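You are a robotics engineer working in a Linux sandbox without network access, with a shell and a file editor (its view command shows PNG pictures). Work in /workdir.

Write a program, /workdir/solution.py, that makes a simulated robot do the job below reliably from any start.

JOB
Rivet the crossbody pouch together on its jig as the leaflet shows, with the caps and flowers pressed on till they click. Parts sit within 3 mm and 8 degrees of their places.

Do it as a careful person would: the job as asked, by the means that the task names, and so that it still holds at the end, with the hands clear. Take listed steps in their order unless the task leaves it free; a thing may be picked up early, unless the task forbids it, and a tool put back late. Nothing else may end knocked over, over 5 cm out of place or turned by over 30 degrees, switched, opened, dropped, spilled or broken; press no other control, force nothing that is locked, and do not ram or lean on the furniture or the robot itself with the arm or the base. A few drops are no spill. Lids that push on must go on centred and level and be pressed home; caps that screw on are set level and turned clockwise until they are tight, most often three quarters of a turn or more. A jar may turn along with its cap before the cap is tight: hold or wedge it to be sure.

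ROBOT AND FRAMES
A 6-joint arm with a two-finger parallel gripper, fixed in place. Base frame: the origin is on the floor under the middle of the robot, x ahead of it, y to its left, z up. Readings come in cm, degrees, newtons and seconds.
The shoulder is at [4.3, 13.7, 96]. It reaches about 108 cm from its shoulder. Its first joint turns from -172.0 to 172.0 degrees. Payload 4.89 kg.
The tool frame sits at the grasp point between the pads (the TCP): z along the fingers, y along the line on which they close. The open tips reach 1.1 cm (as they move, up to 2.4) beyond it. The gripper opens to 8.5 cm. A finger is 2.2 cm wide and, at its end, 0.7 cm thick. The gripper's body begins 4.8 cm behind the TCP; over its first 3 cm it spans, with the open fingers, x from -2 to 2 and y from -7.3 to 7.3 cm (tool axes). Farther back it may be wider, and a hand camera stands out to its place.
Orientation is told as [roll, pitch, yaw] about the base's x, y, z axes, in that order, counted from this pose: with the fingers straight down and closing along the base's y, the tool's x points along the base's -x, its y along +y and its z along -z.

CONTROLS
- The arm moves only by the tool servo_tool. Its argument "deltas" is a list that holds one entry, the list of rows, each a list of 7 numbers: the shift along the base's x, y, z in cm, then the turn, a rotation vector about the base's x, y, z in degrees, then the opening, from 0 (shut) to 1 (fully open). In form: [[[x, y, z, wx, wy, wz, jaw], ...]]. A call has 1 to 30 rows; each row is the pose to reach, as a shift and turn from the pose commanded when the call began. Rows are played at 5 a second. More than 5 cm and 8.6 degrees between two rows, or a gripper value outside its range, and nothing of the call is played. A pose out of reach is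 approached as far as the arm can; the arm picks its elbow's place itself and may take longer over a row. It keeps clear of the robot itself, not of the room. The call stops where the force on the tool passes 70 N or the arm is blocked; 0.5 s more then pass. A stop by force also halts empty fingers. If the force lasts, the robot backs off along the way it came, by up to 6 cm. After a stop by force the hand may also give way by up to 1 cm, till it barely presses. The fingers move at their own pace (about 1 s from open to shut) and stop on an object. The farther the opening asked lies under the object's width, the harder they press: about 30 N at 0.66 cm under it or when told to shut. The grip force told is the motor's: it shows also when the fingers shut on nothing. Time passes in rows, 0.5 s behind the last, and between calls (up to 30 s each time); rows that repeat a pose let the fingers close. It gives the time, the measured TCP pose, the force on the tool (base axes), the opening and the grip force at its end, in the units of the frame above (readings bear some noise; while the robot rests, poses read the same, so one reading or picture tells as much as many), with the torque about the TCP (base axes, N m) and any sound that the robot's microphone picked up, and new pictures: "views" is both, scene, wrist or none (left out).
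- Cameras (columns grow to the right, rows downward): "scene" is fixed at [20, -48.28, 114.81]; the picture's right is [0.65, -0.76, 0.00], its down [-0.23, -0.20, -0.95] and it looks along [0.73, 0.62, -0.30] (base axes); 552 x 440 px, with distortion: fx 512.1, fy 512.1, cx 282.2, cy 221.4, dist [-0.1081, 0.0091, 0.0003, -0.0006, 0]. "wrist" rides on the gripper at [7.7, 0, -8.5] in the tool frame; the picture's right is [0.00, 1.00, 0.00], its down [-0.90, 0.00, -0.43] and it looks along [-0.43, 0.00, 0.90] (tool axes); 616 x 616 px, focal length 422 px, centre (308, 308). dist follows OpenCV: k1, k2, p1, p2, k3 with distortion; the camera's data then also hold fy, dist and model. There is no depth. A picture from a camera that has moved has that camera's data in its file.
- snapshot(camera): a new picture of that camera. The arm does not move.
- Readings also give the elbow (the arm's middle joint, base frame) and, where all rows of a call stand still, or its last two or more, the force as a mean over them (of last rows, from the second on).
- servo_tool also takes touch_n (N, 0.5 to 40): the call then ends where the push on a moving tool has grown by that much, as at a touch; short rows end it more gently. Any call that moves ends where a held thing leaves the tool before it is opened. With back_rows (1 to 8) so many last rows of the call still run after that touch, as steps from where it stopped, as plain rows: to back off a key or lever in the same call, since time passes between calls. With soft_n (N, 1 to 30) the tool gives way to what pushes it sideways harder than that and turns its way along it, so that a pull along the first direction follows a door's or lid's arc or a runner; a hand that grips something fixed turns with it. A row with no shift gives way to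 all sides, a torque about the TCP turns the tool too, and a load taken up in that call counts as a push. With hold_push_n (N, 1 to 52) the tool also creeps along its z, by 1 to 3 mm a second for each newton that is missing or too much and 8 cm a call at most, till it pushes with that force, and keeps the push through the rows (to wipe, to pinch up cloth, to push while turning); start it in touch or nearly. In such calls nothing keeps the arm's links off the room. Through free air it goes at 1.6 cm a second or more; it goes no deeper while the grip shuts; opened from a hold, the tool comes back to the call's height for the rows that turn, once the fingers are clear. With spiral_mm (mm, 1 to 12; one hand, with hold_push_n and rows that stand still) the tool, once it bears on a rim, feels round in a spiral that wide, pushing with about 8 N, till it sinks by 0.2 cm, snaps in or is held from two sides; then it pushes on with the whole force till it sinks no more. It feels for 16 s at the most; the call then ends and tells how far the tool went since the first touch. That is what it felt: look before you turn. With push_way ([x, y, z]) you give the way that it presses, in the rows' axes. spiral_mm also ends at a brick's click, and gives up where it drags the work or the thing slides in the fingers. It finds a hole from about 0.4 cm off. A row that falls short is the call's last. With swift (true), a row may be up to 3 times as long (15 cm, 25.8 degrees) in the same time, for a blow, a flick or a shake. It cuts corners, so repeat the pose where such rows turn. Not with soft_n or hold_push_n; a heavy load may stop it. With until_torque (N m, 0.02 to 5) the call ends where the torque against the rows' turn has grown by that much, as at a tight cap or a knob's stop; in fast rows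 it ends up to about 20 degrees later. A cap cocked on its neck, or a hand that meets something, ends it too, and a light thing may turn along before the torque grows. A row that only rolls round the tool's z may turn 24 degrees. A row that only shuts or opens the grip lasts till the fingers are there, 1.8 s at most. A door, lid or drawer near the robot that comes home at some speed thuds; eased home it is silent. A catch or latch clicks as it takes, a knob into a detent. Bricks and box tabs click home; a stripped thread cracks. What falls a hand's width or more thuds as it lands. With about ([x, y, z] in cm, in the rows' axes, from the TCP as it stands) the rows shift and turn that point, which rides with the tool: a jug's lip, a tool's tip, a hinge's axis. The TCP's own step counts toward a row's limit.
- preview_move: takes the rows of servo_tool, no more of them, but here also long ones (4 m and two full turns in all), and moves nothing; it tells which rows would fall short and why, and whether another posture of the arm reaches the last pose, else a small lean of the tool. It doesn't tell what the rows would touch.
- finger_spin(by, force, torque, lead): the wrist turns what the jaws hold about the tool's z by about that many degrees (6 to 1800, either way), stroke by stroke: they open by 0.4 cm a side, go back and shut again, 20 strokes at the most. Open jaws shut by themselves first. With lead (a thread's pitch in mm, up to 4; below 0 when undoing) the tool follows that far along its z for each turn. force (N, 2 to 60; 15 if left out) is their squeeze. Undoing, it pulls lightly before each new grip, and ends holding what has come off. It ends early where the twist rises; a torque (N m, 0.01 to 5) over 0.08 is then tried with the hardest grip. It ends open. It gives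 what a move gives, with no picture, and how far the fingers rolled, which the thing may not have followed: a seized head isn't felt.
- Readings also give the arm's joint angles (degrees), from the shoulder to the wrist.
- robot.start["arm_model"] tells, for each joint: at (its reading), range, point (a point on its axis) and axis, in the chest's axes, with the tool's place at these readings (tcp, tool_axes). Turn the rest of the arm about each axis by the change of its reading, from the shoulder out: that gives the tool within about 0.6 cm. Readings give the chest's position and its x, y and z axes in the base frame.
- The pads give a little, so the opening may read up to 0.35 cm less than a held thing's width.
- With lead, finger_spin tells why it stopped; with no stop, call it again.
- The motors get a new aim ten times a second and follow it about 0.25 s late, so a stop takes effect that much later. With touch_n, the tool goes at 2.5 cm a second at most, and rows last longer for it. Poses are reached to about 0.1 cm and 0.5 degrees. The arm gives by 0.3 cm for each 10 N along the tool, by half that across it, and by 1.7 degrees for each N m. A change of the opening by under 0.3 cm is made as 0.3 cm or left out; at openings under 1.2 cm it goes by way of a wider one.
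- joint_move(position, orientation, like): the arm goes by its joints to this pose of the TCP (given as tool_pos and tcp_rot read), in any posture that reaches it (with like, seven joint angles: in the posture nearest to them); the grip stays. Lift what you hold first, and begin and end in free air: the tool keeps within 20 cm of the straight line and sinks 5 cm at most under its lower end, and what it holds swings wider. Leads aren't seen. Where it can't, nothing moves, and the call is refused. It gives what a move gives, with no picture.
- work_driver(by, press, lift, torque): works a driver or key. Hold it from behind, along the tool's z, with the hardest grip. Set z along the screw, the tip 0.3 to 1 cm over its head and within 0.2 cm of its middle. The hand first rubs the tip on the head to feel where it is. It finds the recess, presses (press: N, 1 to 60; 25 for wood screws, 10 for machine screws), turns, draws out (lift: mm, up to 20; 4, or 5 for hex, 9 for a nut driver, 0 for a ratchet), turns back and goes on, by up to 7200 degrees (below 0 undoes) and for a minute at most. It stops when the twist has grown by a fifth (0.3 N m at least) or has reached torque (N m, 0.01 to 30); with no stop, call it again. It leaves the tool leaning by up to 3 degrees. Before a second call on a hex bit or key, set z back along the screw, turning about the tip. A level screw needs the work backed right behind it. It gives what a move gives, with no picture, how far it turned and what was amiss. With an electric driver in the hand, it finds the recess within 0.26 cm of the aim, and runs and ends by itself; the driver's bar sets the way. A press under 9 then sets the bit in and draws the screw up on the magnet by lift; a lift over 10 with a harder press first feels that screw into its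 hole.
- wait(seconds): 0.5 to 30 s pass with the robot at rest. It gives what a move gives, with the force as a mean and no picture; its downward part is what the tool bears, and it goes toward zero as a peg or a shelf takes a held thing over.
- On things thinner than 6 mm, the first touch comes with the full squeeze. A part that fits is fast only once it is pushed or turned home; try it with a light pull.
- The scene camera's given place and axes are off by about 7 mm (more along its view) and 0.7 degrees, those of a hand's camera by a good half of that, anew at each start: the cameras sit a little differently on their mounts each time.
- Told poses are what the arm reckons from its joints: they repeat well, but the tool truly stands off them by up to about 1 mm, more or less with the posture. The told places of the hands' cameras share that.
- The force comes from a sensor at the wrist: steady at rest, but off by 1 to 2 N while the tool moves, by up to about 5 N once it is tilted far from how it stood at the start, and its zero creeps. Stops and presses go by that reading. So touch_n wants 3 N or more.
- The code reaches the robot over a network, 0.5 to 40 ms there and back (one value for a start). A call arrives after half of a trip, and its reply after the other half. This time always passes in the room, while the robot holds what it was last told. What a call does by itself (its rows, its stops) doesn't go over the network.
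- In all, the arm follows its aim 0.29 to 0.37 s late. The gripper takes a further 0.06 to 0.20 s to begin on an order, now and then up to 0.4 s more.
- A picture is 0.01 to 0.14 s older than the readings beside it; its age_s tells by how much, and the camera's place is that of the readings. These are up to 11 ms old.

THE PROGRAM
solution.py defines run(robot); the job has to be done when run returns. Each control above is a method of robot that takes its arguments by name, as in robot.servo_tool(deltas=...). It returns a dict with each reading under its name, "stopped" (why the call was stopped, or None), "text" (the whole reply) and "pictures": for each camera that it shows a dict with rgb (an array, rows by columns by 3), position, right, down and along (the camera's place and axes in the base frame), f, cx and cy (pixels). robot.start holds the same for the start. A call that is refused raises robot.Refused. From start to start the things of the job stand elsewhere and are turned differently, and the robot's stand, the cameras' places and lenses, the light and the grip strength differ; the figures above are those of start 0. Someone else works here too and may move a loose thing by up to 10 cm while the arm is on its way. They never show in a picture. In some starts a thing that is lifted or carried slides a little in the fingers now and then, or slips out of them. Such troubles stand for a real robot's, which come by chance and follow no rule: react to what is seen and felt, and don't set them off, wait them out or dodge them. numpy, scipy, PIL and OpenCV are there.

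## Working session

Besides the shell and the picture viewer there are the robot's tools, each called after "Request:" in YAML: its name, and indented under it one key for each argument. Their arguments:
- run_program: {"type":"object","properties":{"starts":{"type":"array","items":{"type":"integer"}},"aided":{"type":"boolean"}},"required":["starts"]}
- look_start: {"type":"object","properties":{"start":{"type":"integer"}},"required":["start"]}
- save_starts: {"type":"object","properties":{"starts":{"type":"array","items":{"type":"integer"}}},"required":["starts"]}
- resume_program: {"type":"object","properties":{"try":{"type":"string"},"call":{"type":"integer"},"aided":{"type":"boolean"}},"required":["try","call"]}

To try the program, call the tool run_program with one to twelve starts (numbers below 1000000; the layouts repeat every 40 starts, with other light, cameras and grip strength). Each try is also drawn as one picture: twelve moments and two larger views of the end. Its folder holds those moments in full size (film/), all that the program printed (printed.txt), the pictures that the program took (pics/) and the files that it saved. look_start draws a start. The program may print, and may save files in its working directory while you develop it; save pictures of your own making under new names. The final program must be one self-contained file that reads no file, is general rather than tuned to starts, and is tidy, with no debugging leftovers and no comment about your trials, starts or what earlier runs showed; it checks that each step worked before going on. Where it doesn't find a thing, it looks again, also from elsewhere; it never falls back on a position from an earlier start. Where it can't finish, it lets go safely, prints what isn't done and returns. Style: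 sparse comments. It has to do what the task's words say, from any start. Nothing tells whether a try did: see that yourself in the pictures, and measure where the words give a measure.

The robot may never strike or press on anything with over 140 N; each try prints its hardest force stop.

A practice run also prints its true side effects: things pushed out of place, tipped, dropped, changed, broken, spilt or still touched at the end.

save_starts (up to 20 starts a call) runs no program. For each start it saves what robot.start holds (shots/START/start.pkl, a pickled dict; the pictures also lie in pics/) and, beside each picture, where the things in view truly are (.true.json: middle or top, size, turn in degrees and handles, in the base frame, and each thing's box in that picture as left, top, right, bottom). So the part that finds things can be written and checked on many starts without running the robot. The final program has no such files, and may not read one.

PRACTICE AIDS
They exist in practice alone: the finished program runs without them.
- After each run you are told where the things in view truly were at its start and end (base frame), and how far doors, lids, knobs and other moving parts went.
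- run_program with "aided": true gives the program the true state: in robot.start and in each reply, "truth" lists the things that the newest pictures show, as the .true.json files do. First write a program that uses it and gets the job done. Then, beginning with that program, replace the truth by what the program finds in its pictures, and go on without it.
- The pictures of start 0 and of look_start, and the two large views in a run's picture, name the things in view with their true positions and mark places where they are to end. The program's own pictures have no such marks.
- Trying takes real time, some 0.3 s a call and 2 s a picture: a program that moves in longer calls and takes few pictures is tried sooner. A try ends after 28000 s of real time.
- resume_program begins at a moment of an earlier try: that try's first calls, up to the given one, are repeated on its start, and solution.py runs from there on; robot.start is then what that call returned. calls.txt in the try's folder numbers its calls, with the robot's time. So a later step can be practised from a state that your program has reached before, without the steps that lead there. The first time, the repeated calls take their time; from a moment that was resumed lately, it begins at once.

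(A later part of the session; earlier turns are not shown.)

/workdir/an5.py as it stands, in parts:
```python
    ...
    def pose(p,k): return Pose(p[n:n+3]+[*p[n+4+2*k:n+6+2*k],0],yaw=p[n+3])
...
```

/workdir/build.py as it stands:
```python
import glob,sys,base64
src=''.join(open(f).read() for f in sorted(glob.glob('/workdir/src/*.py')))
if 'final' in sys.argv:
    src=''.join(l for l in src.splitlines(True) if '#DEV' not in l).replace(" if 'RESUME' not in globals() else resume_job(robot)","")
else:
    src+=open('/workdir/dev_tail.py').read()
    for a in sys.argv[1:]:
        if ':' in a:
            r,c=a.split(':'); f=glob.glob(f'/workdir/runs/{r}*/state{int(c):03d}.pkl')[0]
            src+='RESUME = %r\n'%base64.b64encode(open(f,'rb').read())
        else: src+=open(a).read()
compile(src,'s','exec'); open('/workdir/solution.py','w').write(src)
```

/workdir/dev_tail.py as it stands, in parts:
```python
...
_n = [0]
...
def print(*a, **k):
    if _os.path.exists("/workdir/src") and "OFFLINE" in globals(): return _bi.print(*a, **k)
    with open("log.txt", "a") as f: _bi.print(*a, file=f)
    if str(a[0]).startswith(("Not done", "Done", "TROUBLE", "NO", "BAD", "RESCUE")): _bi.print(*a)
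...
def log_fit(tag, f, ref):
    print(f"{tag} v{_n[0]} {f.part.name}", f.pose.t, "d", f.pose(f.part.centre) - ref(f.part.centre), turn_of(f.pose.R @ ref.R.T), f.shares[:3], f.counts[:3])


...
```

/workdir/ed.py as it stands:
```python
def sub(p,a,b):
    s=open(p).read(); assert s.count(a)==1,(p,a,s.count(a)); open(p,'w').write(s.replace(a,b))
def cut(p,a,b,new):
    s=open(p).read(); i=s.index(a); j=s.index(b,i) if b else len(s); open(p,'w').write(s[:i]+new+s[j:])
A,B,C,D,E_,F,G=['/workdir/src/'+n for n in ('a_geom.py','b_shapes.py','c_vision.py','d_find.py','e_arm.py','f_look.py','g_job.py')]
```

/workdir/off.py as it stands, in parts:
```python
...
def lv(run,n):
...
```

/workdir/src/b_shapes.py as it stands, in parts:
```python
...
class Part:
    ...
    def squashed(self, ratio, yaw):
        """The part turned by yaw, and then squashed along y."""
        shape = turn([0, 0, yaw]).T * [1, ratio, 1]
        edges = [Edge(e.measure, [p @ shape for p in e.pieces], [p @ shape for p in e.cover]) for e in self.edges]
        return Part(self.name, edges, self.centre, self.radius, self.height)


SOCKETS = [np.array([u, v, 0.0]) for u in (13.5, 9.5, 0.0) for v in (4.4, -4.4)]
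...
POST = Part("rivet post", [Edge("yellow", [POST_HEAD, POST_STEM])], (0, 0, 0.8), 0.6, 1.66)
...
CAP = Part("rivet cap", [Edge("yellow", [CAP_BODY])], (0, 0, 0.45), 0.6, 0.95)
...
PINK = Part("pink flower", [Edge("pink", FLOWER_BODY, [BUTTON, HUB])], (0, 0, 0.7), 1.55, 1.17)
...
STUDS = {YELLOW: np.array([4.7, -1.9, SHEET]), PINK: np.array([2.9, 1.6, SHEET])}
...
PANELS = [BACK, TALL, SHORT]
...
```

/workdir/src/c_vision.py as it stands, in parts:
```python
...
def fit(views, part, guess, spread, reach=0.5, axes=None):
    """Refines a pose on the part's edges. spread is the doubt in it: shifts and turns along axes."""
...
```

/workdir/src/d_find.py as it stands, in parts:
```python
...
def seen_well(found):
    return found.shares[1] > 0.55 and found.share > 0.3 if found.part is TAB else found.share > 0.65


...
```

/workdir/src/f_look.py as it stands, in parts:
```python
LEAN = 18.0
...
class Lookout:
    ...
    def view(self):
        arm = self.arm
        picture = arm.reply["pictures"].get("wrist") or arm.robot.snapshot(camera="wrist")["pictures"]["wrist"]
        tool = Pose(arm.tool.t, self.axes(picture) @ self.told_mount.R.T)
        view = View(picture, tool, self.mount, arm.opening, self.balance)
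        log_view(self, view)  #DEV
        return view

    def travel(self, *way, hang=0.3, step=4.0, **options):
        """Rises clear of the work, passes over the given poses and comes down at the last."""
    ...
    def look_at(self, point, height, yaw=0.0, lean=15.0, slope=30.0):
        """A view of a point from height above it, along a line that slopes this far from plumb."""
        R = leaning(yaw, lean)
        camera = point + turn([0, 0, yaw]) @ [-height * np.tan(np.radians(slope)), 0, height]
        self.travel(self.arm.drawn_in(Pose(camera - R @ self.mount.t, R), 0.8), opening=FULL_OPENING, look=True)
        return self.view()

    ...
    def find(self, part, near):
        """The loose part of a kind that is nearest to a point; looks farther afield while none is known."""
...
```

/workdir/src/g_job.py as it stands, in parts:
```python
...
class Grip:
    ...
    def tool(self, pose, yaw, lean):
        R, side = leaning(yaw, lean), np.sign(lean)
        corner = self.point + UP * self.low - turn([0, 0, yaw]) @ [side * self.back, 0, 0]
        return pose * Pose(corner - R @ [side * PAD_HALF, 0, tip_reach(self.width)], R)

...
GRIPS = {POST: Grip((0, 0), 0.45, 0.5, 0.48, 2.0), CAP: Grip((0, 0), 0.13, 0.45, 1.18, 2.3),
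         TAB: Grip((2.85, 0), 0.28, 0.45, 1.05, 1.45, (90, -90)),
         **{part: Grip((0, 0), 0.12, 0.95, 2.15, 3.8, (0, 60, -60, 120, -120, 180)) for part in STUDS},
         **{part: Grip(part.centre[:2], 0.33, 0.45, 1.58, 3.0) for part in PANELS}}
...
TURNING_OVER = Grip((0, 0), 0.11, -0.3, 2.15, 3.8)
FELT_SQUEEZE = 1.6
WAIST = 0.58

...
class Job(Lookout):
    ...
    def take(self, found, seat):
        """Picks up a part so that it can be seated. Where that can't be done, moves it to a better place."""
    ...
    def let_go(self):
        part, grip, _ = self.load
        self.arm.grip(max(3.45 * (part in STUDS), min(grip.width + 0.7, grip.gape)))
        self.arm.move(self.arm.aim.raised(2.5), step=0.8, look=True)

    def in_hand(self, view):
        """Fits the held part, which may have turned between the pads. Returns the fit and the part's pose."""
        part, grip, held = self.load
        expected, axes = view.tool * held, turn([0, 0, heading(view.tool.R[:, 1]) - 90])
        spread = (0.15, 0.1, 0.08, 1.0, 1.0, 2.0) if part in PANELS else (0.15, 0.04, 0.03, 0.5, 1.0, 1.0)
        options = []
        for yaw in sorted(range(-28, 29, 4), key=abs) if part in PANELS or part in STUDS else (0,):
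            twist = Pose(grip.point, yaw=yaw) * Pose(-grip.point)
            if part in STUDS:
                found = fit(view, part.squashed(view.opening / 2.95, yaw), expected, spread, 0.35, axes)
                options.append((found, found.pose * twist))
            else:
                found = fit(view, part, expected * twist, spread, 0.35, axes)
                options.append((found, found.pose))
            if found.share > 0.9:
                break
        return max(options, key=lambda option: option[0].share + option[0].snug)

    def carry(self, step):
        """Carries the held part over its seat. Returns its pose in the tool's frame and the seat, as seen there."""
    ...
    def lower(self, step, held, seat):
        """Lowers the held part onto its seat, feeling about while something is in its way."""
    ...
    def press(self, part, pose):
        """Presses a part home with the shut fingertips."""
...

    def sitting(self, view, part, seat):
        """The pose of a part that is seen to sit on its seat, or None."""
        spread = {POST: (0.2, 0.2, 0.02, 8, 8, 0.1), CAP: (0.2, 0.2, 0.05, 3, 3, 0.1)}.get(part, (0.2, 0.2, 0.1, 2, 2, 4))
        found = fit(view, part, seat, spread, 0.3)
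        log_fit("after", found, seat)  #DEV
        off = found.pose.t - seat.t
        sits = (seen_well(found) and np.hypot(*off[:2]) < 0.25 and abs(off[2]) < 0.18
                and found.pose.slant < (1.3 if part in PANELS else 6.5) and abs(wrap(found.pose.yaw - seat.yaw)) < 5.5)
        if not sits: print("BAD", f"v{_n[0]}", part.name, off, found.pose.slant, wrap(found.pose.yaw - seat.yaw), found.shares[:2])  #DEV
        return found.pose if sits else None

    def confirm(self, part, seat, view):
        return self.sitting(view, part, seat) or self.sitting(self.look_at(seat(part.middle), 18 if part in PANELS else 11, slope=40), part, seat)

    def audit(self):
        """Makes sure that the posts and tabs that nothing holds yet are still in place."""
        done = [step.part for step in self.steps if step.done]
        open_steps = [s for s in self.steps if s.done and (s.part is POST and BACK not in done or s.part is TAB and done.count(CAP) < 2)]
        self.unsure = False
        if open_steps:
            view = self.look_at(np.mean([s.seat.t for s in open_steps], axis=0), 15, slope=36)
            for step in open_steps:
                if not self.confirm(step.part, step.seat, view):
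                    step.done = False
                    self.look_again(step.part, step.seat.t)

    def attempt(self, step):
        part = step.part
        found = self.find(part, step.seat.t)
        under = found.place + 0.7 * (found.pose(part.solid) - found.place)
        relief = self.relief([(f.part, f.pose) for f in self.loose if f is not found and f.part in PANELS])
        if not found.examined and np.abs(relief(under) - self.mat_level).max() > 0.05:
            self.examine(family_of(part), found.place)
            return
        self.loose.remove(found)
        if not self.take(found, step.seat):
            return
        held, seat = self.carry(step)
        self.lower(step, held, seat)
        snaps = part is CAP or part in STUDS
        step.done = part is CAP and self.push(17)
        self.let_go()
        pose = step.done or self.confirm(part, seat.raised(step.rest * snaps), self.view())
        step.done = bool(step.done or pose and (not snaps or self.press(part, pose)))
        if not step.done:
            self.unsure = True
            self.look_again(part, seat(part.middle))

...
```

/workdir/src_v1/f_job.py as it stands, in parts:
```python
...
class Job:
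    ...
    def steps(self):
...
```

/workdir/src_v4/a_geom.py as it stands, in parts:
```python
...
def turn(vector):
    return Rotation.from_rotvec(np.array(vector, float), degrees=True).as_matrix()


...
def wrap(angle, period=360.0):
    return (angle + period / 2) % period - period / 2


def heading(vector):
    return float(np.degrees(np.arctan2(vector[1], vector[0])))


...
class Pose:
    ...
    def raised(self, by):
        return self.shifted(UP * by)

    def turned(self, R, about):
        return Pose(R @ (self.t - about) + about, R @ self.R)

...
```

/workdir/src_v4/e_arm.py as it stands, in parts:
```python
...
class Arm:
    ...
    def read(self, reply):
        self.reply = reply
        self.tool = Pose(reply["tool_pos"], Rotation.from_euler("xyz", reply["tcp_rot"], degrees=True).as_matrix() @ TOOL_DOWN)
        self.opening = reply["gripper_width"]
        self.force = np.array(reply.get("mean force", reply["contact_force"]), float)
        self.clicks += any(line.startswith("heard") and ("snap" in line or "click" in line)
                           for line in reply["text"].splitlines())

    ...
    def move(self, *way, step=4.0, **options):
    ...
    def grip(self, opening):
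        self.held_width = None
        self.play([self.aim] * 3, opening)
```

```bash
cd /workdir && grep "^hand\|^mark\|probe\|^NOTE\|^BAD\|^RES\|^TRO\|^after" runs/029_start50/log.txt | cut -c1-150 | awk '/^hand/{sub(/.* d /,"");h=$0;next} /^mark/{sub(/.* d /,"");sub(/\].*/,"]");print "H",h,"M",$0;next} /^after/{next} {print}'
```

```text
H [ 0.09 -0.03 -0.01] [-0.1   0.81 -1.45] [0.76] [116] M [ 0.14 -0.06 -0.  ]
  probe [0. 0. 0.] [0.03 0.01 0.75] [-0.   -0.02  0.29] [-0.1  -0.08  0.22] [ 0.2 -0.2 -0.1]
NOTE 0 0 [-0.06 -0.02  0.29] [ 0.2 -0.2 -0.1] -0.1 ok -3.6
H [ 0.06 -0.05 -0.01] [-0.11  1.33 -0.18] [0.99] [115] M [-0.   -0.07 -0.  ]
  probe [0. 0. 0.] [ 0.01 -0.01  0.8 ] [ 0.   -0.02  0.26] [0.16 0.23 0.22] [ 0.9  0.1 -0.2]
NOTE 0 90 [-0.07 -0.01  0.25] [ 0.9  0.1 -0.2] -0.2 ok 0.3
H [ 0.12 -0.04 -0.01] [-0.    1.94  0.  ] [0.98] [112] M [ 0.06 -0.08  0.01]
  probe [0. 0. 0.] [ 0.02 -0.01  0.78] [ 0.02 -0.03  0.35] [-0.1  -0.16 -0.11] [ 0.4 -0.1  2.7]
NOTE 0 180 [-0.03 -0.03  0.36] [ 0.4 -0.1  2.7] 2.7 ok 3.5
H [-0.   -0.04 -0.01] [-0.    0.56 -0.16] [0.91] [118] M [ 0.03 -0.15  0.01]
  probe [0. 0. 0.] [0.02 0.04 0.74] [0.   0.05 0.33] [0.09 0.17 0.19] [0.2 0.1 1. ]
NOTE 0 270 [-0.06  0.05  0.33] [0.2 0.1 1. ] 1.0 ok -1.3
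H [ 0.03 -0.04 -0.01] [0.04 0.48 0.11] [0.95] [118] M [-0.03 -0.07 -0.01]
  probe [0. 0. 0.] [ 0.01 -0.01  0.78] [-0.03 -0.02  0.29] [-0.15 -0.02 -0.04] [0.2 0.3 0.5]
NOTE 0 45 [-0.09 -0.03  0.29] [0.2 0.3 0.5] 0.5 ok 0.9
TROUBLE the pink flower has slid in the fingers
H [ 0.02 -0.04 -0.02] [-0.01  0.6   0.18] [0.97] [118] M [-0.02 -0.15 -0.  ]
  probe [0. 0. 0.] [-0.02  0.03  0.74] [ 0.01 -0.01  0.3 ] [-0.11 -0.09 -0.02] [0.3 0.1 0.7]
NOTE 0 225 [-0.04 -0.01  0.3 ] [0.3 0.1 0.7] 0.7 ok -0.6
H [ 0.04 -0.04 -0.01] [-0.03 -0.23  0.17] [0.96] [121] M [ 0.09 -0.17  0.01]
  probe [0. 0. 0.] [ 0.01 -0.    0.73] [-0.   -0.03  0.48] [-0.13 -0.22  0.08] [-0.3  0.4  3.3]
  probe [-0.11  0.    0.  ] [-0.01  0.01  0.73] [-0.    0.05  0.37] [0.25 0.08 0.  ] [0.3 0.1 2.5]
NOTE 0 315 [-0.18  0.06  0.37] [0.3 0.1 2.5] 2.5 ok 1.1
H [ 0.02 -0.04 -0.01] [0.3  2.22 0.04] [0.92] [113] M [-0.03 -0.17  0.01]
  probe [0. 0. 0.] [-0.    0.03  0.7 ] [-0.    0.03  0.33] [-0.09  0.02 -0.15] [ 0.6 -0.6  2.5]
NOTE 0.08 0 [0.01 0.02 0.33] [ 0.6 -0.6  2.5] 2.5 ok 0.8
H [ 0.1  -0.04 -0.01] [-0.07  2.61 -0.03] [1.] [112] M [-0.16 -0.19  0.02]
  probe [0. 0. 0.] [0.02 0.03 0.73] [0.   0.02 0.31] [-0.16  0.01  0.04] [ 0.6 -0.4  1.1]
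NOTE 0.08 90 [-0.06  0.09  0.31] [ 0.6 -0.4  1.1] 1.1 ok 0.7
H [ 0.1  -0.04 -0.01] [-0.06  2.97  0.23] [0.96] [113] M [-0.29 -0.16  0.02]
  probe [0. 0. 0.] [-0.   -0.02  0.81] [-0.   -0.01  0.41] [-0.07 -0.13 -0.12] [-0.2  0.2  3.7]
BAD v96 pink flower [-0.02 -0.02  0.17] 9.682249124426093 0.46772591136380015 [0.93]
BAD v97 pink flower [-0.12 -0.01  0.19] 9.457453294369843 0.2577140253653454 [0.96]
NOTE 0.08 180 [-0.14 -0.01  0.41] [-0.2  0.2  3.7] 3.7 FAIL None
RESCUE pink flower 2.15 0.0 0 18.0 0 to [ -4.25 -17.47   1.85]
H [-0.01 -0.04 -0.02] [-0.06  0.41  0.13] [0.97] [117] M [-0.31 -0.15  0.02]
  probe [0. 0. 0.] [-0.01  0.03  0.74] [-0.02 -0.    0.58] [-0.16 -0.08 -0.05] [-0.6  0.4  4.9]
  probe [-0.11  0.    0.  ] [-0.06 -0.    0.79] [0.02 0.01 0.57] [ 0.12 -0.49 -0.06] [-0.6  0.3  5.7]
  probe [0.11 0.   0.  ] [ 0.03 -0.01  0.77] [ 0.03 -0.    0.59] [ 0.12 -0.49 -0.06] [-0.4  0.   5. ]
  probe [-0.05  0.1   0.  ] [-0.01  0.    0.77] [ 0.02 -0.02  0.59] [ 0.13  0.11 -0.16] [-0.4  0.   5.3]
  probe [ 0.05 -0.1   0.  ] [0.   0.04 0.75] [0.02 0.02 0.6 ] [ 0.13  0.11 -0.16] [-0.4  0.1  5.2]
  probe [-0.06 -0.1   0.  ] [0.01 0.03 0.73] [ 0.   -0.01  0.58] [ 0.03 -0.09  0.01] [-0.5  0.1  5.6]
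  probe [0.06 0.1  0.  ] [-0.01  0.02  0.79] [-0.01  0.01  0.59] [ 0.03 -0.09  0.01] [-0.5 -0.2  4.7]
  probe [-0.21  0.    0.  ] [-0.    0.02  0.79] [-0.   -0.    0.58] [ 0.03 -0.09  0.01] [-0.6 -0.1  5.1]
  probe [0.21 0.   0.  ] [-0.02  0.01  0.74] [-0.02 -0.    0.59] [ 0.03 -0.09  0.01] [-0.7  0.   5.3]
  probe [-0.17 -0.12  0.  ] [-0.   -0.02  0.72] [ 0.02 -0.03  0.59] [ 0.03 -0.09  0.01] [-0.3 -0.2  5.2]
  probe [0.17 0.12 0.  ] [-0.01  0.02  0.78] [-0.03 -0.    0.25] [0.03 0.01 0.01] [-0.3  0.4  0.3]
BAD v108 pink flower [0.27 0.22 0.06] 0.5850005853802371 -0.22004177756338095 [1.]
BAD v109 pink flower [0.26 0.21 0.08] 0.7867116869581149 -0.2724557266239458 [0.99]
NOTE 0.08 45 [0.13 0.18 0.25] [-0.3  0.4  0.3] 0.3 FAIL None
H [ 0.05 -0.05 -0.02] [-0.31  0.36  0.65] [0.99] [119] M [-0.55 -0.3   0.01]
  probe [0. 0. 0.] [0.   0.01 0.77] [0.02 0.02 0.58] [-0.13 -0.04 -0.06] [-0.9  0.   5.7]
  probe [-0.11  0.    0.  ] [-0.03  0.    0.73] [-0.03  0.    0.57] [-0.13 -0.04 -0.06] [0.  0.  5.6]
  probe [0.11 0.   0.  ] [-0.01  0.02  0.74] [0.   0.02 0.57] [-0.13 -0.04 -0.06] [-0.7  0.1  5.1]
  probe [-0.05  0.1   0.  ] [-0.02 -0.    0.72] [ 0.02 -0.01  0.58] [ 0.25 -0.44 -0.03] [-0.5  0.   5.5]
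  probe [ 0.05 -0.1   0.  ] [ 0.04 -0.01  0.76] [ 0.05 -0.01  0.58] [-0.13 -0.04 -0.06] [-0.2  0.4  5.3]
  probe [-0.06 -0.1   0.  ] [0.01 0.01 0.73] [-0.   -0.01  0.57] [-0.13 -0.04 -0.06] [-0.2  0.5  5.2]
  probe [0.06 0.1  0.  ] [-0.    0.02  0.76] [0.02 0.01 0.57] [-0.13 -0.04 -0.06] [-0.6 -0.1  5.2]
  probe [-0.21  0.    0.  ] [0.   0.   0.74] [0.   0.01 0.58] [-0.13 -0.14 -0.06] [-0.6  0.   5.1]
  probe [0.21 0.   0.  ] [-0.01 -0.01  0.77] [0.   0.   0.58] [-0.13 -0.14 -0.06] [-0.6  0.1  4.9]
  probe [-0.17 -0.12  0.  ] [-0.01 -0.02  0.77] [ 0.02 -0.01  0.56] [-0.13 -0.14 -0.06] [-0.1  0.4  5.1]
  probe [0.17 0.12 0.  ] [-0.02 -0.02  0.69] [-0.02 -0.01  0.56] [-0.13 -0.14 -0.06] [-0.4 -0.2  5.3]
  probe [-0.17  0.12  0.  ] [-0.01  0.01  0.77] [0.01 0.01 0.55] [-0.13 -0.14 -0.06] [-0.2  0.1  5.2]
  probe [ 0.17 -0.12  0.  ] [ 0.02 -0.01  0.76] [0.03 0.02 0.56] [-0.13 -0.14 -0.06] [-0.4  0.1  5.4]
  probe [-0.06 -0.2   0.  ] [-0.01  0.02  0.76] [-0.    0.02  0.56] [-0.13 -0.14 -0.06] [0.  0.6 5. ]
  probe [0.06 0.2  0.  ] [ 0.03 -0.01  0.73] [0.03 0.03 0.3 ] [-0.03 -0.04 -0.02] [0.5 0.1 0.2]
BAD v119 pink flower [0.08 0.33 0.04] 0.8184435649944172 -0.9732941606959855 [1.]
BAD v120 pink flower [0.05 0.35 0.07] 0.7578895842102584 -0.9654619296466649 [0.98]
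NOTE 0.08 135 [-0.02  0.29  0.3 ] [0.5 0.1 0.2] 0.2 FAIL None
H [ 0.   -0.03 -0.02] [ 0.25  0.75 -0.04] [0.97] [117] M [-0.11 -0.31  0.02]
  probe [0. 0. 0.] [-0.03  0.03  0.8 ] [-0.02  0.    0.62] [ 0.16 -0.15 -0.08] [-0.8  0.6  5.3]
  probe [-0.11  0.    0.  ] [ 0.02 -0.02  0.7 ] [ 0.06 -0.04  0.6 ] [-0.31 -0.05 -0.04] [-0.5  0.2  5.1]
  probe [0.11 0.   0.  ] [ 0.03 -0.02  0.81] [ 0.03 -0.03  0.26] [-0.22  0.05 -0.01] [-0.3  0.1  0.2]
NOTE 0.08 225 [ 0.03 -0.09  0.26] [-0.3  0.1  0.2] 0.2 ok -0.2
H [-0.   -0.04 -0.01] [-0.02  0.06 -0.09] [0.96] [120] M [-0.09 -0.27  0.02]
  probe [0. 0. 0.] [-0.06  0.01  0.73] [-0.    0.04  0.21] [ 0.17 -0.24  0.1 ] [ 0.3  0.3 -0.3]
NOTE 0.08 315 [ 0.   -0.01  0.22] [ 0.3  0.3 -0.3] -0.3 ok 0.2
H [ 0.04 -0.04 -0.  ] [-0.01 -0.12  0.1 ] [0.96] [118] M [-0.01 -0.35  0.02]
  probe [0. 0. 0.] [-0.02  0.04  0.71] [-0.01  0.02  0.29] [-0.   -0.02 -0.29] [0.  0.  0.2]
NOTE 0.14 0 [0.08 0.02 0.29] [0.  0.  0.2] 0.2 ok 0.2
H [ 0.03 -0.05 -0.01] [-0.22  0.08 -0.04] [0.92] [121] M [-0.05 -0.34  0.02]
  probe [0. 0. 0.] [-0.02  0.01  0.76] [ 0.02 -0.01  0.24] [0.07 0.08 0.12] [0.2 0.4 0.3]
BAD v136 pink flower [-0.05  0.27  0.03] 0.7139298837699888 -0.49234816925323344 [0.99]
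BAD v137 pink flower [-0.07  0.26  0.05] 0.7071234771433832 -0.760606247202702 [0.99]
NOTE 0.14 90 [-0.05  0.14  0.24] [0.2 0.4 0.3] 0.3 FAIL None
H [-0.04 -0.03 -0.02] [0.06 0.52 0.02] [0.97] [119] M [-0.11 -0.4   0.02]
  probe [0. 0. 0.] [-0.03  0.    0.75] [-0.01  0.04  0.28] [ 0.06 -0.18  0.28] [-0.3  0.5  0.3]
NOTE 0.14 180 [-0.2   0.05  0.29] [-0.3  0.5  0.3] 0.3 ok -0.9
H [ 0.08 -0.05 -0.  ] [-0.14 -0.03 -0.2 ] [0.93] [121] M [-0.07 -0.47  0.02]
  probe [0. 0. 0.] [0.03 0.03 0.75] [0.02 0.02 0.46] [-0.14 -0.03 -0.23] [0.  0.4 3.5]
  probe [-0.11  0.    0.  ] [ 0.   -0.    0.69] [ 0.01 -0.02  0.47] [-0.14 -0.03 -0.23] [-0.5  0.4  4. ]
  probe [0.11 0.   0.  ] [-0.02 -0.02  0.78] [-0.01 -0.02  0.3 ] [-0.14  0.07  0.27] [0.2 0.6 0.7]
NOTE 0.14 270 [ 0.04 -0.16  0.3 ] [0.2 0.6 0.7] 0.7 ok 0.1
H [ 0.01 -0.04 -0.01] [-0.18 -0.02  0.26] [0.92] [121] M [-0.17 -0.53  0.01]
  probe [0. 0. 0.] [-0.01  0.02  0.77] [0.01 0.01 0.27] [ 0.3  -0.02  0.12] [-0.1  0.2  0.6]
NOTE 0.14 45 [0.05 0.12 0.27] [-0.1  0.2  0.6] 0.6 ok 0.4
H [ 0.04 -0.04 -0.01] [ 0.08  0.2  -2.15] [0.92] [119] M [-0.21 -0.52  0.02]
  probe [0. 0. 0.] [0.05 0.01 0.77] [0.07 0.01 0.29] [0.1  0.19 0.15] [0.1 0.1 0.3]
NOTE 0.14 135 [-0.1   0.12  0.28] [0.1 0.1 0.3] 0.3 ok -1.6
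H [ 0.02 -0.04 -0.01] [-0.06  0.42 -0.03] [0.96] [118] M [-0.09 -0.4   0.  ]
  probe [0. 0. 0.] [-0.03  0.01  0.73] [-0.01 -0.01  0.26] [ 0.22  0.02 -0.24] [0.4 0.5 0.3]
NOTE 0.14 225 [-0.17 -0.1   0.26] [0.4 0.5 0.3] 0.3 ok 0.4
H [ 0.21 -0.04  0.01] [-0.15 -0.03  1.61] [0.97] [117] M [-0.09 -0.43  0.  ]
  probe [0. 0. 0.] [0.01 0.   0.78] [0.01 0.01 0.29] [-0.15 -0.03  0.28] [0.  0.3 0.3]
NOTE 0.14 315 [ 0.05 -0.09  0.29] [0.  0.3 0.3] 0.3 ok 2.8
```

```bash
cd /workdir
cat > t1.py <<'EOF'
from off import *
import re
rows=[]
for run in sorted(glob.glob('runs/02[4689]_*')):
    r=run[5:]; L=open(run+'/log.txt').read().split('\n')
    for i,l in enumerate(L):
        m=re.match(r'hand v(\d+) (\w+ flower)',l)
        if not m or (r=='026_start50' and int(m[1])>60): continue
        tw=[x for x in L[i+1:i+2] if 'twist' in x]
        aft=[x for x in L[i+1:i+20] if x.startswith(('after','hand'))][:1]
        if not aft or not aft[0].startswith('after'): continue
        br=re.findall(r'\[([^\]]*)\]',aft[0]); err=np.array(br[2].split(),float)
        if float(br[3])<0.9 or np.hypot(*err[:2])>3: continue
        used=float(tw[0].split()[1]) if tw else float(re.findall(r'\[([^\]]*)\]',l)[2].split()[2])
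        v=lv(r,int(m[1])); j=v.job; part,grip,held=j.load
        exp=v.tool*held; axes=turn([0,0,heading(v.tool.R[:,1])-90])
        out=[]
        best=[]
        for sy in (1,5):
            res=[]
            for yaw in (0,4,-4,8,-8,12,-12):
                f=fit(v,part.squashed(v.opening/2.95,yaw),exp,(0.15,0.04,0.03,0.5,1,sy),0.35,axes); res.append((f.share+f.snug,yaw,wrap(f.pose.yaw-exp.yaw),f.share))
            b=max(res); out.append(f"ax {b[1]:3d} rot {b[2]:5.1f} sum {b[1]+b[2]:5.1f} q {b[0]:.2f}"); best.append(b[1]+b[2])
        out.append(f"only rot {res[0][2]:5.1f} q {res[0][0]:.2f}"); best.append(res[0][2])
        true=used+err[2]; rows.append([true,used,*best])
        if abs(true)>1.5 or abs(used)>1.5: print(r,m[1],m[2][:4],f"true {true:5.1f} used {used:5.1f} |",' | '.join(out))
R=np.array(rows); print(len(R),np.sqrt(np.mean((R[:,1:]-R[:,:1])**2,0)),np.sqrt(np.mean(R[:,0]**2)))
EOF
python t1.py
```

```text
024_start54 110 pink true  -8.9 used   0.2 | ax   0 rot   0.4 sum   0.4 q 1.48 | ax  -4 rot   3.3 sum  -0.7 q 1.62 | only rot   0.5 q 1.49
024_start54 127 pink true -11.1 used  -1.1 | ax -12 rot   1.9 sum -10.1 q 1.55 | ax -12 rot   2.6 sum  -9.4 q 1.67 | only rot  -4.5 q 0.96
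026_start50 58 yell true   2.8 used  -2.2 | ax  -4 rot   1.7 sum  -2.3 q 1.41 | ax  -8 rot   5.1 sum  -2.9 q 1.60 | only rot  -0.3 q 1.35
026_start60 64 pink true  -0.7 used  -2.7 | ax  -4 rot   1.1 sum  -2.9 q 1.06 | ax  -8 rot   5.5 sum  -2.5 q 1.26 | only rot   0.3 q 0.90
026_start64 67 pink true  -0.4 used   2.2 | ax   0 rot   0.2 sum   0.2 q 1.77 | ax   0 rot   0.2 sum   0.2 q 1.76 | only rot   0.2 q 1.76
028_start50 72 pink true  -5.8 used  -3.0 | ax  -4 rot  -0.9 sum  -4.9 q 1.68 | ax   0 rot  -3.9 sum  -3.9 q 1.72 | only rot  -3.9 q 1.72
028_start50 78 pink true   6.5 used   0.2 | ax   0 rot   0.2 sum   0.2 q 1.72 | ax   0 rot   0.2 sum   0.2 q 1.73 | only rot   0.2 q 1.73
028_start50 125 pink true   5.5 used  -0.1 | ax   0 rot  -0.1 sum  -0.1 q 1.83 | ax   0 rot  -0.2 sum  -0.2 q 1.82 | only rot  -0.2 q 1.82
029_start50 62 pink true  -1.0 used   2.6 | ax   4 rot  -1.4 sum   2.6 q 1.30 | ax  12 rot  -8.0 sum   4.0 q 1.70 | only rot   1.3 q 1.12
029_start50 68 pink true   3.5 used   0.0 | ax   0 rot   0.0 sum   0.0 q 1.81 | ax   0 rot   0.0 sum   0.0 q 1.81 | only rot   0.0 q 1.81
029_start50 71 pink true  -1.5 used  -0.2 | ax   0 rot  -0.2 sum  -0.2 q 1.67 | ax   0 rot  -0.3 sum  -0.3 q 1.68 | only rot  -0.3 q 1.68
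029_start50 152 pink true   0.2 used   1.9 | ax   4 rot  -2.1 sum   1.9 q 1.64 | ax   4 rot  -2.7 sum   1.3 q 1.76 | only rot  -0.1 q 1.62
029_start50 158 pink true   4.4 used   1.6 | ax   0 rot   1.6 sum   1.6 q 1.75 | ax   0 rot   1.9 sum   1.9 q 1.76 | only rot   1.9 q 1.76
62 [2.401 2.075 2.1   2.076] 2.4398578351431595
```

```bash
cd /workdir && cat > e1.py <<'EOF'
from ed import *
sub(G,"spread = (0.15, 0.1, 0.08, 1.0, 1.0, 2.0) if part in PANELS else (0.15, 0.04, 0.03, 0.5, 1.0, 1.0)",
 "spread = (0.15, 0.1, 0.08, 1, 1, 2) if part in PANELS else (0.15, 0.04, 0.03, 0.5, 1, 4 if part in STUDS else 1)")
cut(G,"    def sitting(","    def confirm(",'''    def sitting(self, view, part, seat):
        """The pose of a part that is seen to sit on its seat, or None. A flower may be turned on its stud."""
        spread = {POST: (0.2, 0.2, 0.02, 8, 8, 0.1), CAP: (0.2, 0.2, 0.05, 3, 3, 0.1)}.get(part, (0.2, 0.2, 0.1, 2, 2, 4))
        yaws, play, twist = ((0, 20, -20), 0.4, 45) if part in STUDS else ((0,), 0.25, 5.5)
        found = max((fit(view, part, seat * Pose(yaw=yaw), spread, 0.3) for yaw in yaws), key=lambda f: f.snug)
        log_fit("after", found, seat)  #DEV
        off = found.pose.t - seat.t
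        sits = (seen_well(found) and np.hypot(*off[:2]) < play and abs(off[2]) < 0.18
                and found.pose.slant < (1.3 if part in PANELS else 6.5) and abs(wrap(found.pose.yaw - seat.yaw)) < twist)
        if not sits: print("BAD", f"v{_n[0]}", part.name, off, found.pose.slant, wrap(found.pose.yaw - seat.yaw), found.shares[:2])  #DEV
        return found.pose if sits else None

''')
sub(G,'''    def audit(self):''','''    def straighten(self, part, pose, seat):
        """Turns a flower on its stud. Lifted off again, it might take the pouch along."""
        for _ in range(3):
            askew = pose and wrap(pose.yaw - seat.yaw, 60)
            if not askew or abs(askew) < 4:
                break
            print("NOTE straighten", askew)  #DEV
            tool = GRIPS[part].tool(Pose(pose.t, yaw=seat.yaw + askew), 0, LEAN)
            self.travel(tool.raised(1.5), opening=FELT_FREE)
            self.arm.move(tool, step=0.4, touch_n=5)
            self.arm.grip(FELT_TOUCH)
            print("  light grip", self.arm.opening, self.arm.reply["grasp_force"], self.arm.force)  #DEV
            self.arm.move(self.arm.aim.turned(turn([0, 0, -askew]), pose.t))
            self.let_go()
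            pose = self.confirm(part, seat, self.view())
        return pose

    def audit(self):''')
sub(G,"FELT_SQUEEZE = 1.6\n","FELT_FREE, FELT_TOUCH, FELT_SQUEEZE = 3.45, 2.5, 1.6\n")
sub(G,"max(3.45 * (part in STUDS),","max(FELT_FREE * (part in STUDS),")
sub(G,'''        step.done = bool(step.done or pose and''','''        if part in STUDS:
            pose = self.straighten(part, pose, seat.raised(step.rest))
        step.done = bool(step.done or pose and''')
EOF
python e1.py; cat > x3.py <<'EOF'


def _work(self):
    step, arm = self.steps[-1], self.arm
    found = self.find(PINK, step.seat.t); self.loose.remove(found)
    self.take(found, step.seat)
    held, seat = self.carry(step)
    self.lower(step, held, seat * Pose(yaw=10))
    self.let_go()
    seat = seat.raised(step.rest)
    pose = self.confirm(PINK, seat, self.view())
    for yaw in (0, -12, 0, 22, 0, 6, -6, 0):
        s = seat * Pose(yaw=yaw)
        pose = self.straighten(PINK, pose, s)
        print("NOTE result", yaw, pose and (round(pose.yaw - s.yaw, 1), pose.t - s.t))
    print("NOTE", self.press(PINK, pose))
    self.confirm(PINK, seat.raised(-0.1), self.look_at(seat.t, 12))
Job.work = _work
EOF
python build.py 026_start50:211 x3.py
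```

```text
(no output)
```

Request:
resume_program:
  try: "026_start50"
  call: 211

```text
start 50: the program ran to its end; ended at 551 s after 64 calls; force stops 0; side effects: none; picture: runs/030_start50/film.png
truly, at the start (base frame, cm): rivet post middle [79.9, -9.0, 76.3], turned -92.0 degrees; rivet post middle [79.7, -13.2, 76.3], turned -92.0 degrees; rivet post middle [79.6, -17.4, 76.3], turned -92.0 degrees; rivet post middle [84.1, -9.1, 76.3], turned -92.0 degrees; rivet post middle [83.9, -13.3, 76.3], turned -92.0 degrees; rivet post middle [83.8, -17.5, 76.3], turned -92.0 degrees; back panel middle [87.9, 44.7, 76.2], turned -91.0 degrees; tall pocket middle [87.2, 30.7, 76.2], turned -91.0 degrees; short pocket middle [90.9, -28.7, 76.2], turned -92.0 degrees; strap tab middle [80.4, -24.4, 76.0], turned -92.0 degrees; strap tab middle [80.2, -31.4, 76.0], turned -92.0 degrees; rivet cap middle [88.3, -9.3, 76.0], turned -92.0 degrees; rivet cap middle [88.1, -13.5, 76.0], turned -92.0 degrees; rivet cap middle [88.0, -17.7, 76.0], turned -92.0 degrees; rivet cap middle [92.5, -9.4, 76.0], turned -92.0 degrees; rivet cap middle [92.3, -13.6, 76.0], turned -92.0 degrees
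truly, at the end (base frame, cm): back panel middle [94.1, 6.4, 77.1], turned -90.0 degrees; tall pocket middle [92.1, 6.4, 77.3], turned -90.0 degrees; short pocket middle [90.2, 6.4, 77.6], turned -90.0 degrees; strap tab middle [98.7, 13.1, 77.5], turned 90.0 degrees; strap tab middle [98.9, -0.1, 77.5], turned -91.0 degrees; rivet cap middle [98.8, 2.1, 77.7], turned -115.0 degrees; rivet cap middle [94.8, 2.0, 77.7], turned -99.0 degrees; rivet cap middle [85.3, 10.8, 77.7], turned -97.0 degrees; rivet cap middle [98.8, 10.9, 77.7], turned -112.0 degrees; rivet cap middle [94.8, 10.8, 77.7], turned -94.0 degrees; rivet cap middle [85.4, 2.0, 77.7], turned -95.0 degrees; felt flower middle [88.3, 8.0, 77.8], turned -91.0 degrees; felt flower middle [90.1, 4.5, 77.8], turned -85.0 degrees; rivet jig middle [94.0, 6.5, 76.1], turned -90.0 degrees; crossbody pouch leaflet middle [118.5, 6.5, 88.3], turned -90.0 degrees; rivet tray middle [87.3, -21.0, 75.6], turned -92.0 degrees
NOTE straighten 9.701269902651369
NOTE result 0 (0.4, array([ 0.03,  0.03, -0.  ]))
NOTE straighten 12.394472903905012
NOTE result -12 (0.1, array([ 0.04, -0.04,  0.01]))
NOTE straighten -11.946845350120327
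NOTE result 0 (-0.0, array([ 0.03, -0.06, -0.01]))
NOTE straighten -22.01425369124859
NOTE result 22 (-1.0, array([ 0.08, -0.07,  0.02]))
NOTE straighten 21.02831909366664
NOTE result 0 (0.0, array([ 0.07, -0.08, -0.  ]))
NOTE straighten -5.986238326539901
NOTE result 6 (-0.3, array([ 0.08, -0.04,  0.02]))
NOTE straighten 11.748467688899126
NOTE result -6 (-0.4, array([ 0.09, -0.07,  0.01]))
NOTE straighten -6.448605190921732
NOTE result 0 (-0.6, array([ 0.08, -0.05,  0.02]))
NOTE True
Done: the pouch is riveted together.
```

```bash
cd /workdir && cut -c1-170 runs/030_start50/log.txt
```

```text
note v60 [('pfl', 10.9, -16.8)] odd []
plan pink flower 0.9 18.0 0 -2 0.05
close v61 pink flower [ 96.07 -10.38  75.45] d [-0.09 -0.05  0.  ] [0.   0.   0.36] [1.] [182]
plan pink flower 0.9 18.0 0 -2 0.05
grip pink flower 2.15 14.0 [-0.02 -0.02 -0.  ] [ 0.09 -0.01  0.23] 56.7
hand v62 pink flower [88.13  8.03 78.3 ] d [ 0.02 -0.04 -0.02] [0.1  0.65 0.31] [0.96] [118]
  twist 0.31425066824184 0.8274903083569198
mark v62 pocket's face [85.35  6.39 76.85] d [ 0.08 -0.08 -0.01] [ 0.   -0.   -0.18] [0.94] [341]
  probe [0. 0. 0.] [-0.03  0.    0.77] [-0.05  0.03  0.29] [ 0.12 -0.12  0.06] [ 0.3 -0.5  0.3]
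after v63 pink flower [88.25  8.02 77.18] d [0.01 0.04 0.  ] [-0.12  0.56  9.7 ] [1.] [179]
NOTE straighten 9.701269902651369
  light grip 2.65 2.6 [ 0.23 -0.31  0.25]
after v64 pink flower [88.28  8.01 77.17] d [ 0.04  0.02 -0.  ] [0.26 0.81 0.39] [0.99] [183]
NOTE result 0 (0.4, array([ 0.03,  0.03, -0.  ]))
NOTE straighten 12.394472903905012
  light grip 2.65 3.0 [-0.09  0.02  0.19]
after v65 pink flower [88.29  7.94 77.18] d [ 0.05 -0.04  0.01] [-0.05  0.86  0.05] [1.] [181]
NOTE result -12 (0.1, array([ 0.04, -0.04,  0.01]))
NOTE straighten -11.946845350120327
  light grip 2.65 3.3 [-0.16  0.2   0.14]
after v66 pink flower [88.28  7.92 77.17] d [ 0.04 -0.06 -0.01] [ 0.17  0.63 -0.02] [0.99] [184]
NOTE result 0 (-0.0, array([ 0.03, -0.06, -0.01]))
NOTE straighten -22.01425369124859
  light grip 2.65 2.9 [0.24 0.15 0.49]
after v67 pink flower [88.33  7.92 77.2 ] d [ 0.09 -0.06  0.02] [-0.1   0.48 -0.97] [1.] [184]
NOTE result 22 (-1.0, array([ 0.08, -0.07,  0.02]))
NOTE straighten 21.02831909366664
  light grip 2.65 3.1 [ 0.35 -0.18  0.64]
after v68 pink flower [88.32  7.9  77.17] d [ 0.08 -0.08 -0.  ] [-0.04  0.77  0.01] [1.] [183]
NOTE result 0 (0.0, array([ 0.07, -0.08, -0.  ]))
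NOTE straighten -5.986238326539901
   ! 515.9 ['stopped in row 3: the held thing left the tool; the commanded pose is now the measured one'] [ 0.32 -0.13  0.21]
  light grip 2.92 0.6 [ 0.32 -0.13  0.21]
after v69 pink flower [88.34  7.95 77.19] d [ 0.09 -0.03  0.02] [-0.09  0.81 -0.25] [1.] [183]
NOTE result 6 (-0.3, array([ 0.08, -0.04,  0.02]))
NOTE straighten 11.748467688899126
  light grip 2.61 3.7 [ 0.56 -0.12  0.43]
after v70 pink flower [88.35  7.91 77.18] d [ 0.11 -0.07  0.01] [-0.05  0.91 -0.45] [1.] [181]
NOTE result -6 (-0.4, array([ 0.09, -0.07,  0.01]))
NOTE straighten -6.448605190921732
  light grip 2.65 3.7 [0.19 0.28 0.32]
after v71 pink flower [88.33  7.93 77.19] d [ 0.09 -0.05  0.02] [ 0.    0.96 -0.6 ] [1.] [183]
NOTE result 0 (-0.6, array([ 0.08, -0.05,  0.02]))
  tips 0 [-0.    0.01  0.02] [0.2 0.  1.7]
   ! 545.0 ['heard: snap'] [-0.2  0.8 16.6]
  push 1.1 [-0.02 -0.01 -0.14] [-0.2  0.8 16.6]
NOTE True
after v72 pink flower [88.34  7.9  77.08] d [ 0.09 -0.09  0.01] [ 0.56  0.54 -0.62] [0.97] [227]
Done: the pouch is riveted together.
```

```bash
cd /workdir && cat > x4.py <<'EOF'


_w = Job.work
def _work(self):
    self.loose = []
    _w(self)
Job.work = _work
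EOF
python build.py 026_start50:226 x4.py
```

```text
(no output)
```

Request:
resume_program:
  try: "026_start50"
  call: 226

```text
start 50: the program ran to its end; ended at 604 s after 47 calls; force stops 0; side effects: none; picture: runs/031_start50/film.png
truly, at the start (base frame, cm): rivet post middle [79.9, -9.0, 76.3], turned -92.0 degrees; rivet post middle [79.7, -13.2, 76.3], turned -92.0 degrees; rivet post middle [79.6, -17.4, 76.3], turned -92.0 degrees; rivet post middle [84.1, -9.1, 76.3], turned -92.0 degrees; rivet post middle [83.9, -13.3, 76.3], turned -92.0 degrees; rivet post middle [83.8, -17.5, 76.3], turned -92.0 degrees; back panel middle [87.9, 44.7, 76.2], turned -91.0 degrees; tall pocket middle [87.2, 30.7, 76.2], turned -91.0 degrees; short pocket middle [90.9, -28.7, 76.2], turned -92.0 degrees; strap tab middle [80.4, -24.4, 76.0], turned -92.0 degrees; strap tab middle [80.2, -31.4, 76.0], turned -92.0 degrees; rivet cap middle [88.3, -9.3, 76.0], turned -92.0 degrees; rivet cap middle [88.1, -13.5, 76.0], turned -92.0 degrees; rivet cap middle [88.0, -17.7, 76.0], turned -92.0 degrees; rivet cap middle [92.5, -9.4, 76.0], turned -92.0 degrees; rivet cap middle [92.3, -13.6, 76.0], turned -92.0 degrees
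truly, at the end (base frame, cm): back panel middle [94.1, 6.5, 77.1], turned -90.0 degrees; tall pocket middle [92.1, 6.5, 77.3], turned -90.0 degrees; short pocket middle [90.1, 6.4, 77.6], turned -90.0 degrees; strap tab middle [98.7, 13.1, 77.5], turned 90.0 degrees; strap tab middle [98.9, -0.1, 77.5], turned -91.0 degrees; rivet cap middle [98.8, 2.1, 77.7], turned -115.0 degrees; rivet cap middle [94.8, 2.1, 77.7], turned -92.0 degrees; rivet cap middle [85.3, 10.8, 77.7], turned -92.0 degrees; rivet cap middle [98.8, 10.9, 77.7], turned -112.0 degrees; rivet cap middle [94.8, 10.8, 77.7], turned -92.0 degrees; rivet cap middle [85.3, 2.1, 77.7], turned -92.0 degrees; felt flower middle [88.2, 8.0, 77.8], turned 91.0 degrees; felt flower middle [90.0, 4.5, 77.8], turned -84.0 degrees; rivet jig middle [94.0, 6.5, 76.1], turned -90.0 degrees; crossbody pouch leaflet middle [118.5, 6.5, 88.3], turned -90.0 degrees; rivet tray middle [87.3, -21.0, 75.6], turned -92.0 degrees
RESCUE pink flower 3.2 0.0 -60 18.0 0 to [ -1.85 -18.8    1.78]
RESCUE pink flower 2.15 0.0 180 -60 108 to [ -5.67 -20.58   1.61]
Done: the pouch is riveted together.
```

```bash
cd /workdir && cut -c1-170 runs/031_start50/log.txt
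```

```text
== step 18 call 226 t 478.2
note v69 [] odd []
note v70 [('pfl', -4.7, 2.2)] odd [('back panel', 4.9, -7.8), ('back panel', 3.4, 0.2), ('back panel', 3.4, 0.2), ('back panel', 3.4, 0.3)]
EXAMINED v73 pink flower [-4.72  2.21 -0.91] [('pink flower', array([-4.68,  2.18, -0.2 ]), 180, -4, 2.62)]
== step 18 call 231 t 493.8
RESCUE pink flower 3.2 0.0 -60 18.0 0 to [ -1.85 -18.8    1.78]
grip pink flower 2.15 14.3 [ 0.07 -0.    0.04] [0.06 0.07 0.27] 92.3
note v74 [('pfl', -2.0, -19.1)] odd []
EXAMINED v77 pink flower [ -2.04 -19.1   -0.41] [('pink flower', array([ -2.06, -19.12,   0.26]), 180, -1, 2.52)]
== step 18 call 243 t 528.2
RESCUE pink flower 2.15 0.0 180 -60 108 to [ -5.67 -20.58   1.61]
grip pink flower 2.15 14.3 [0.03 0.01 0.03] [ 0.94 -0.66 -1.34] 102.0
note v78 [('pfl', -4.7, -20.6)] odd []
EXAMINED v81 pink flower [ -4.71 -20.59  -0.18] [('pink flower', array([ -4.73, -20.6 ,  -0.89]), 0, -2, 2.69)]
== step 18 call 257 t 569.7
plan pink flower 0.9 18.0 0 -2 0.11
close v82 pink flower [ 80.54 -14.16  75.44] d [ 0.02 -0.02  0.  ] [ 0.    0.   -0.12] [0.99] [182]
plan pink flower 0.9 18.0 0 -2 0.11
grip pink flower 2.15 13.8 [0.01 0.04 0.03] [ 0.15 -0.13  0.09] 91.6
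hand v83 pink flower [88.23  7.97 78.32] d [ 0.08 -0.04 -0.01] [0.02 0.37 0.27] [0.97] [118]
  twist 0.27206179905235217 0.814078033308327
mark v83 pocket's face [85.41  6.35 76.85] d [ 0.14 -0.12 -0.  ] [ 0.    0.   -0.11] [0.96] [342]
  probe [0. 0. 0.] [-0.    0.04  0.76] [0.01 0.03 0.29] [-0.08  0.07  0.08] [-0.1  0.2  0.3]
after v84 pink flower [88.27  7.97 77.16] d [-0.03  0.03 -0.02] [-0.01  0.85  1.  ] [1.] [180]
  tips 0 [0.02 0.01 0.03] [-0.1  0.1  1.3]
   ! 598.1 ['heard: snap'] [ 0.5  0.7 18.8]
  push 1.1 [-0.02 -0.03 -0.14] [ 0.5  0.7 18.8]
Done: the pouch is riveted together.
```

```bash
cd /workdir
python build.py
```

```text
(no output)
```

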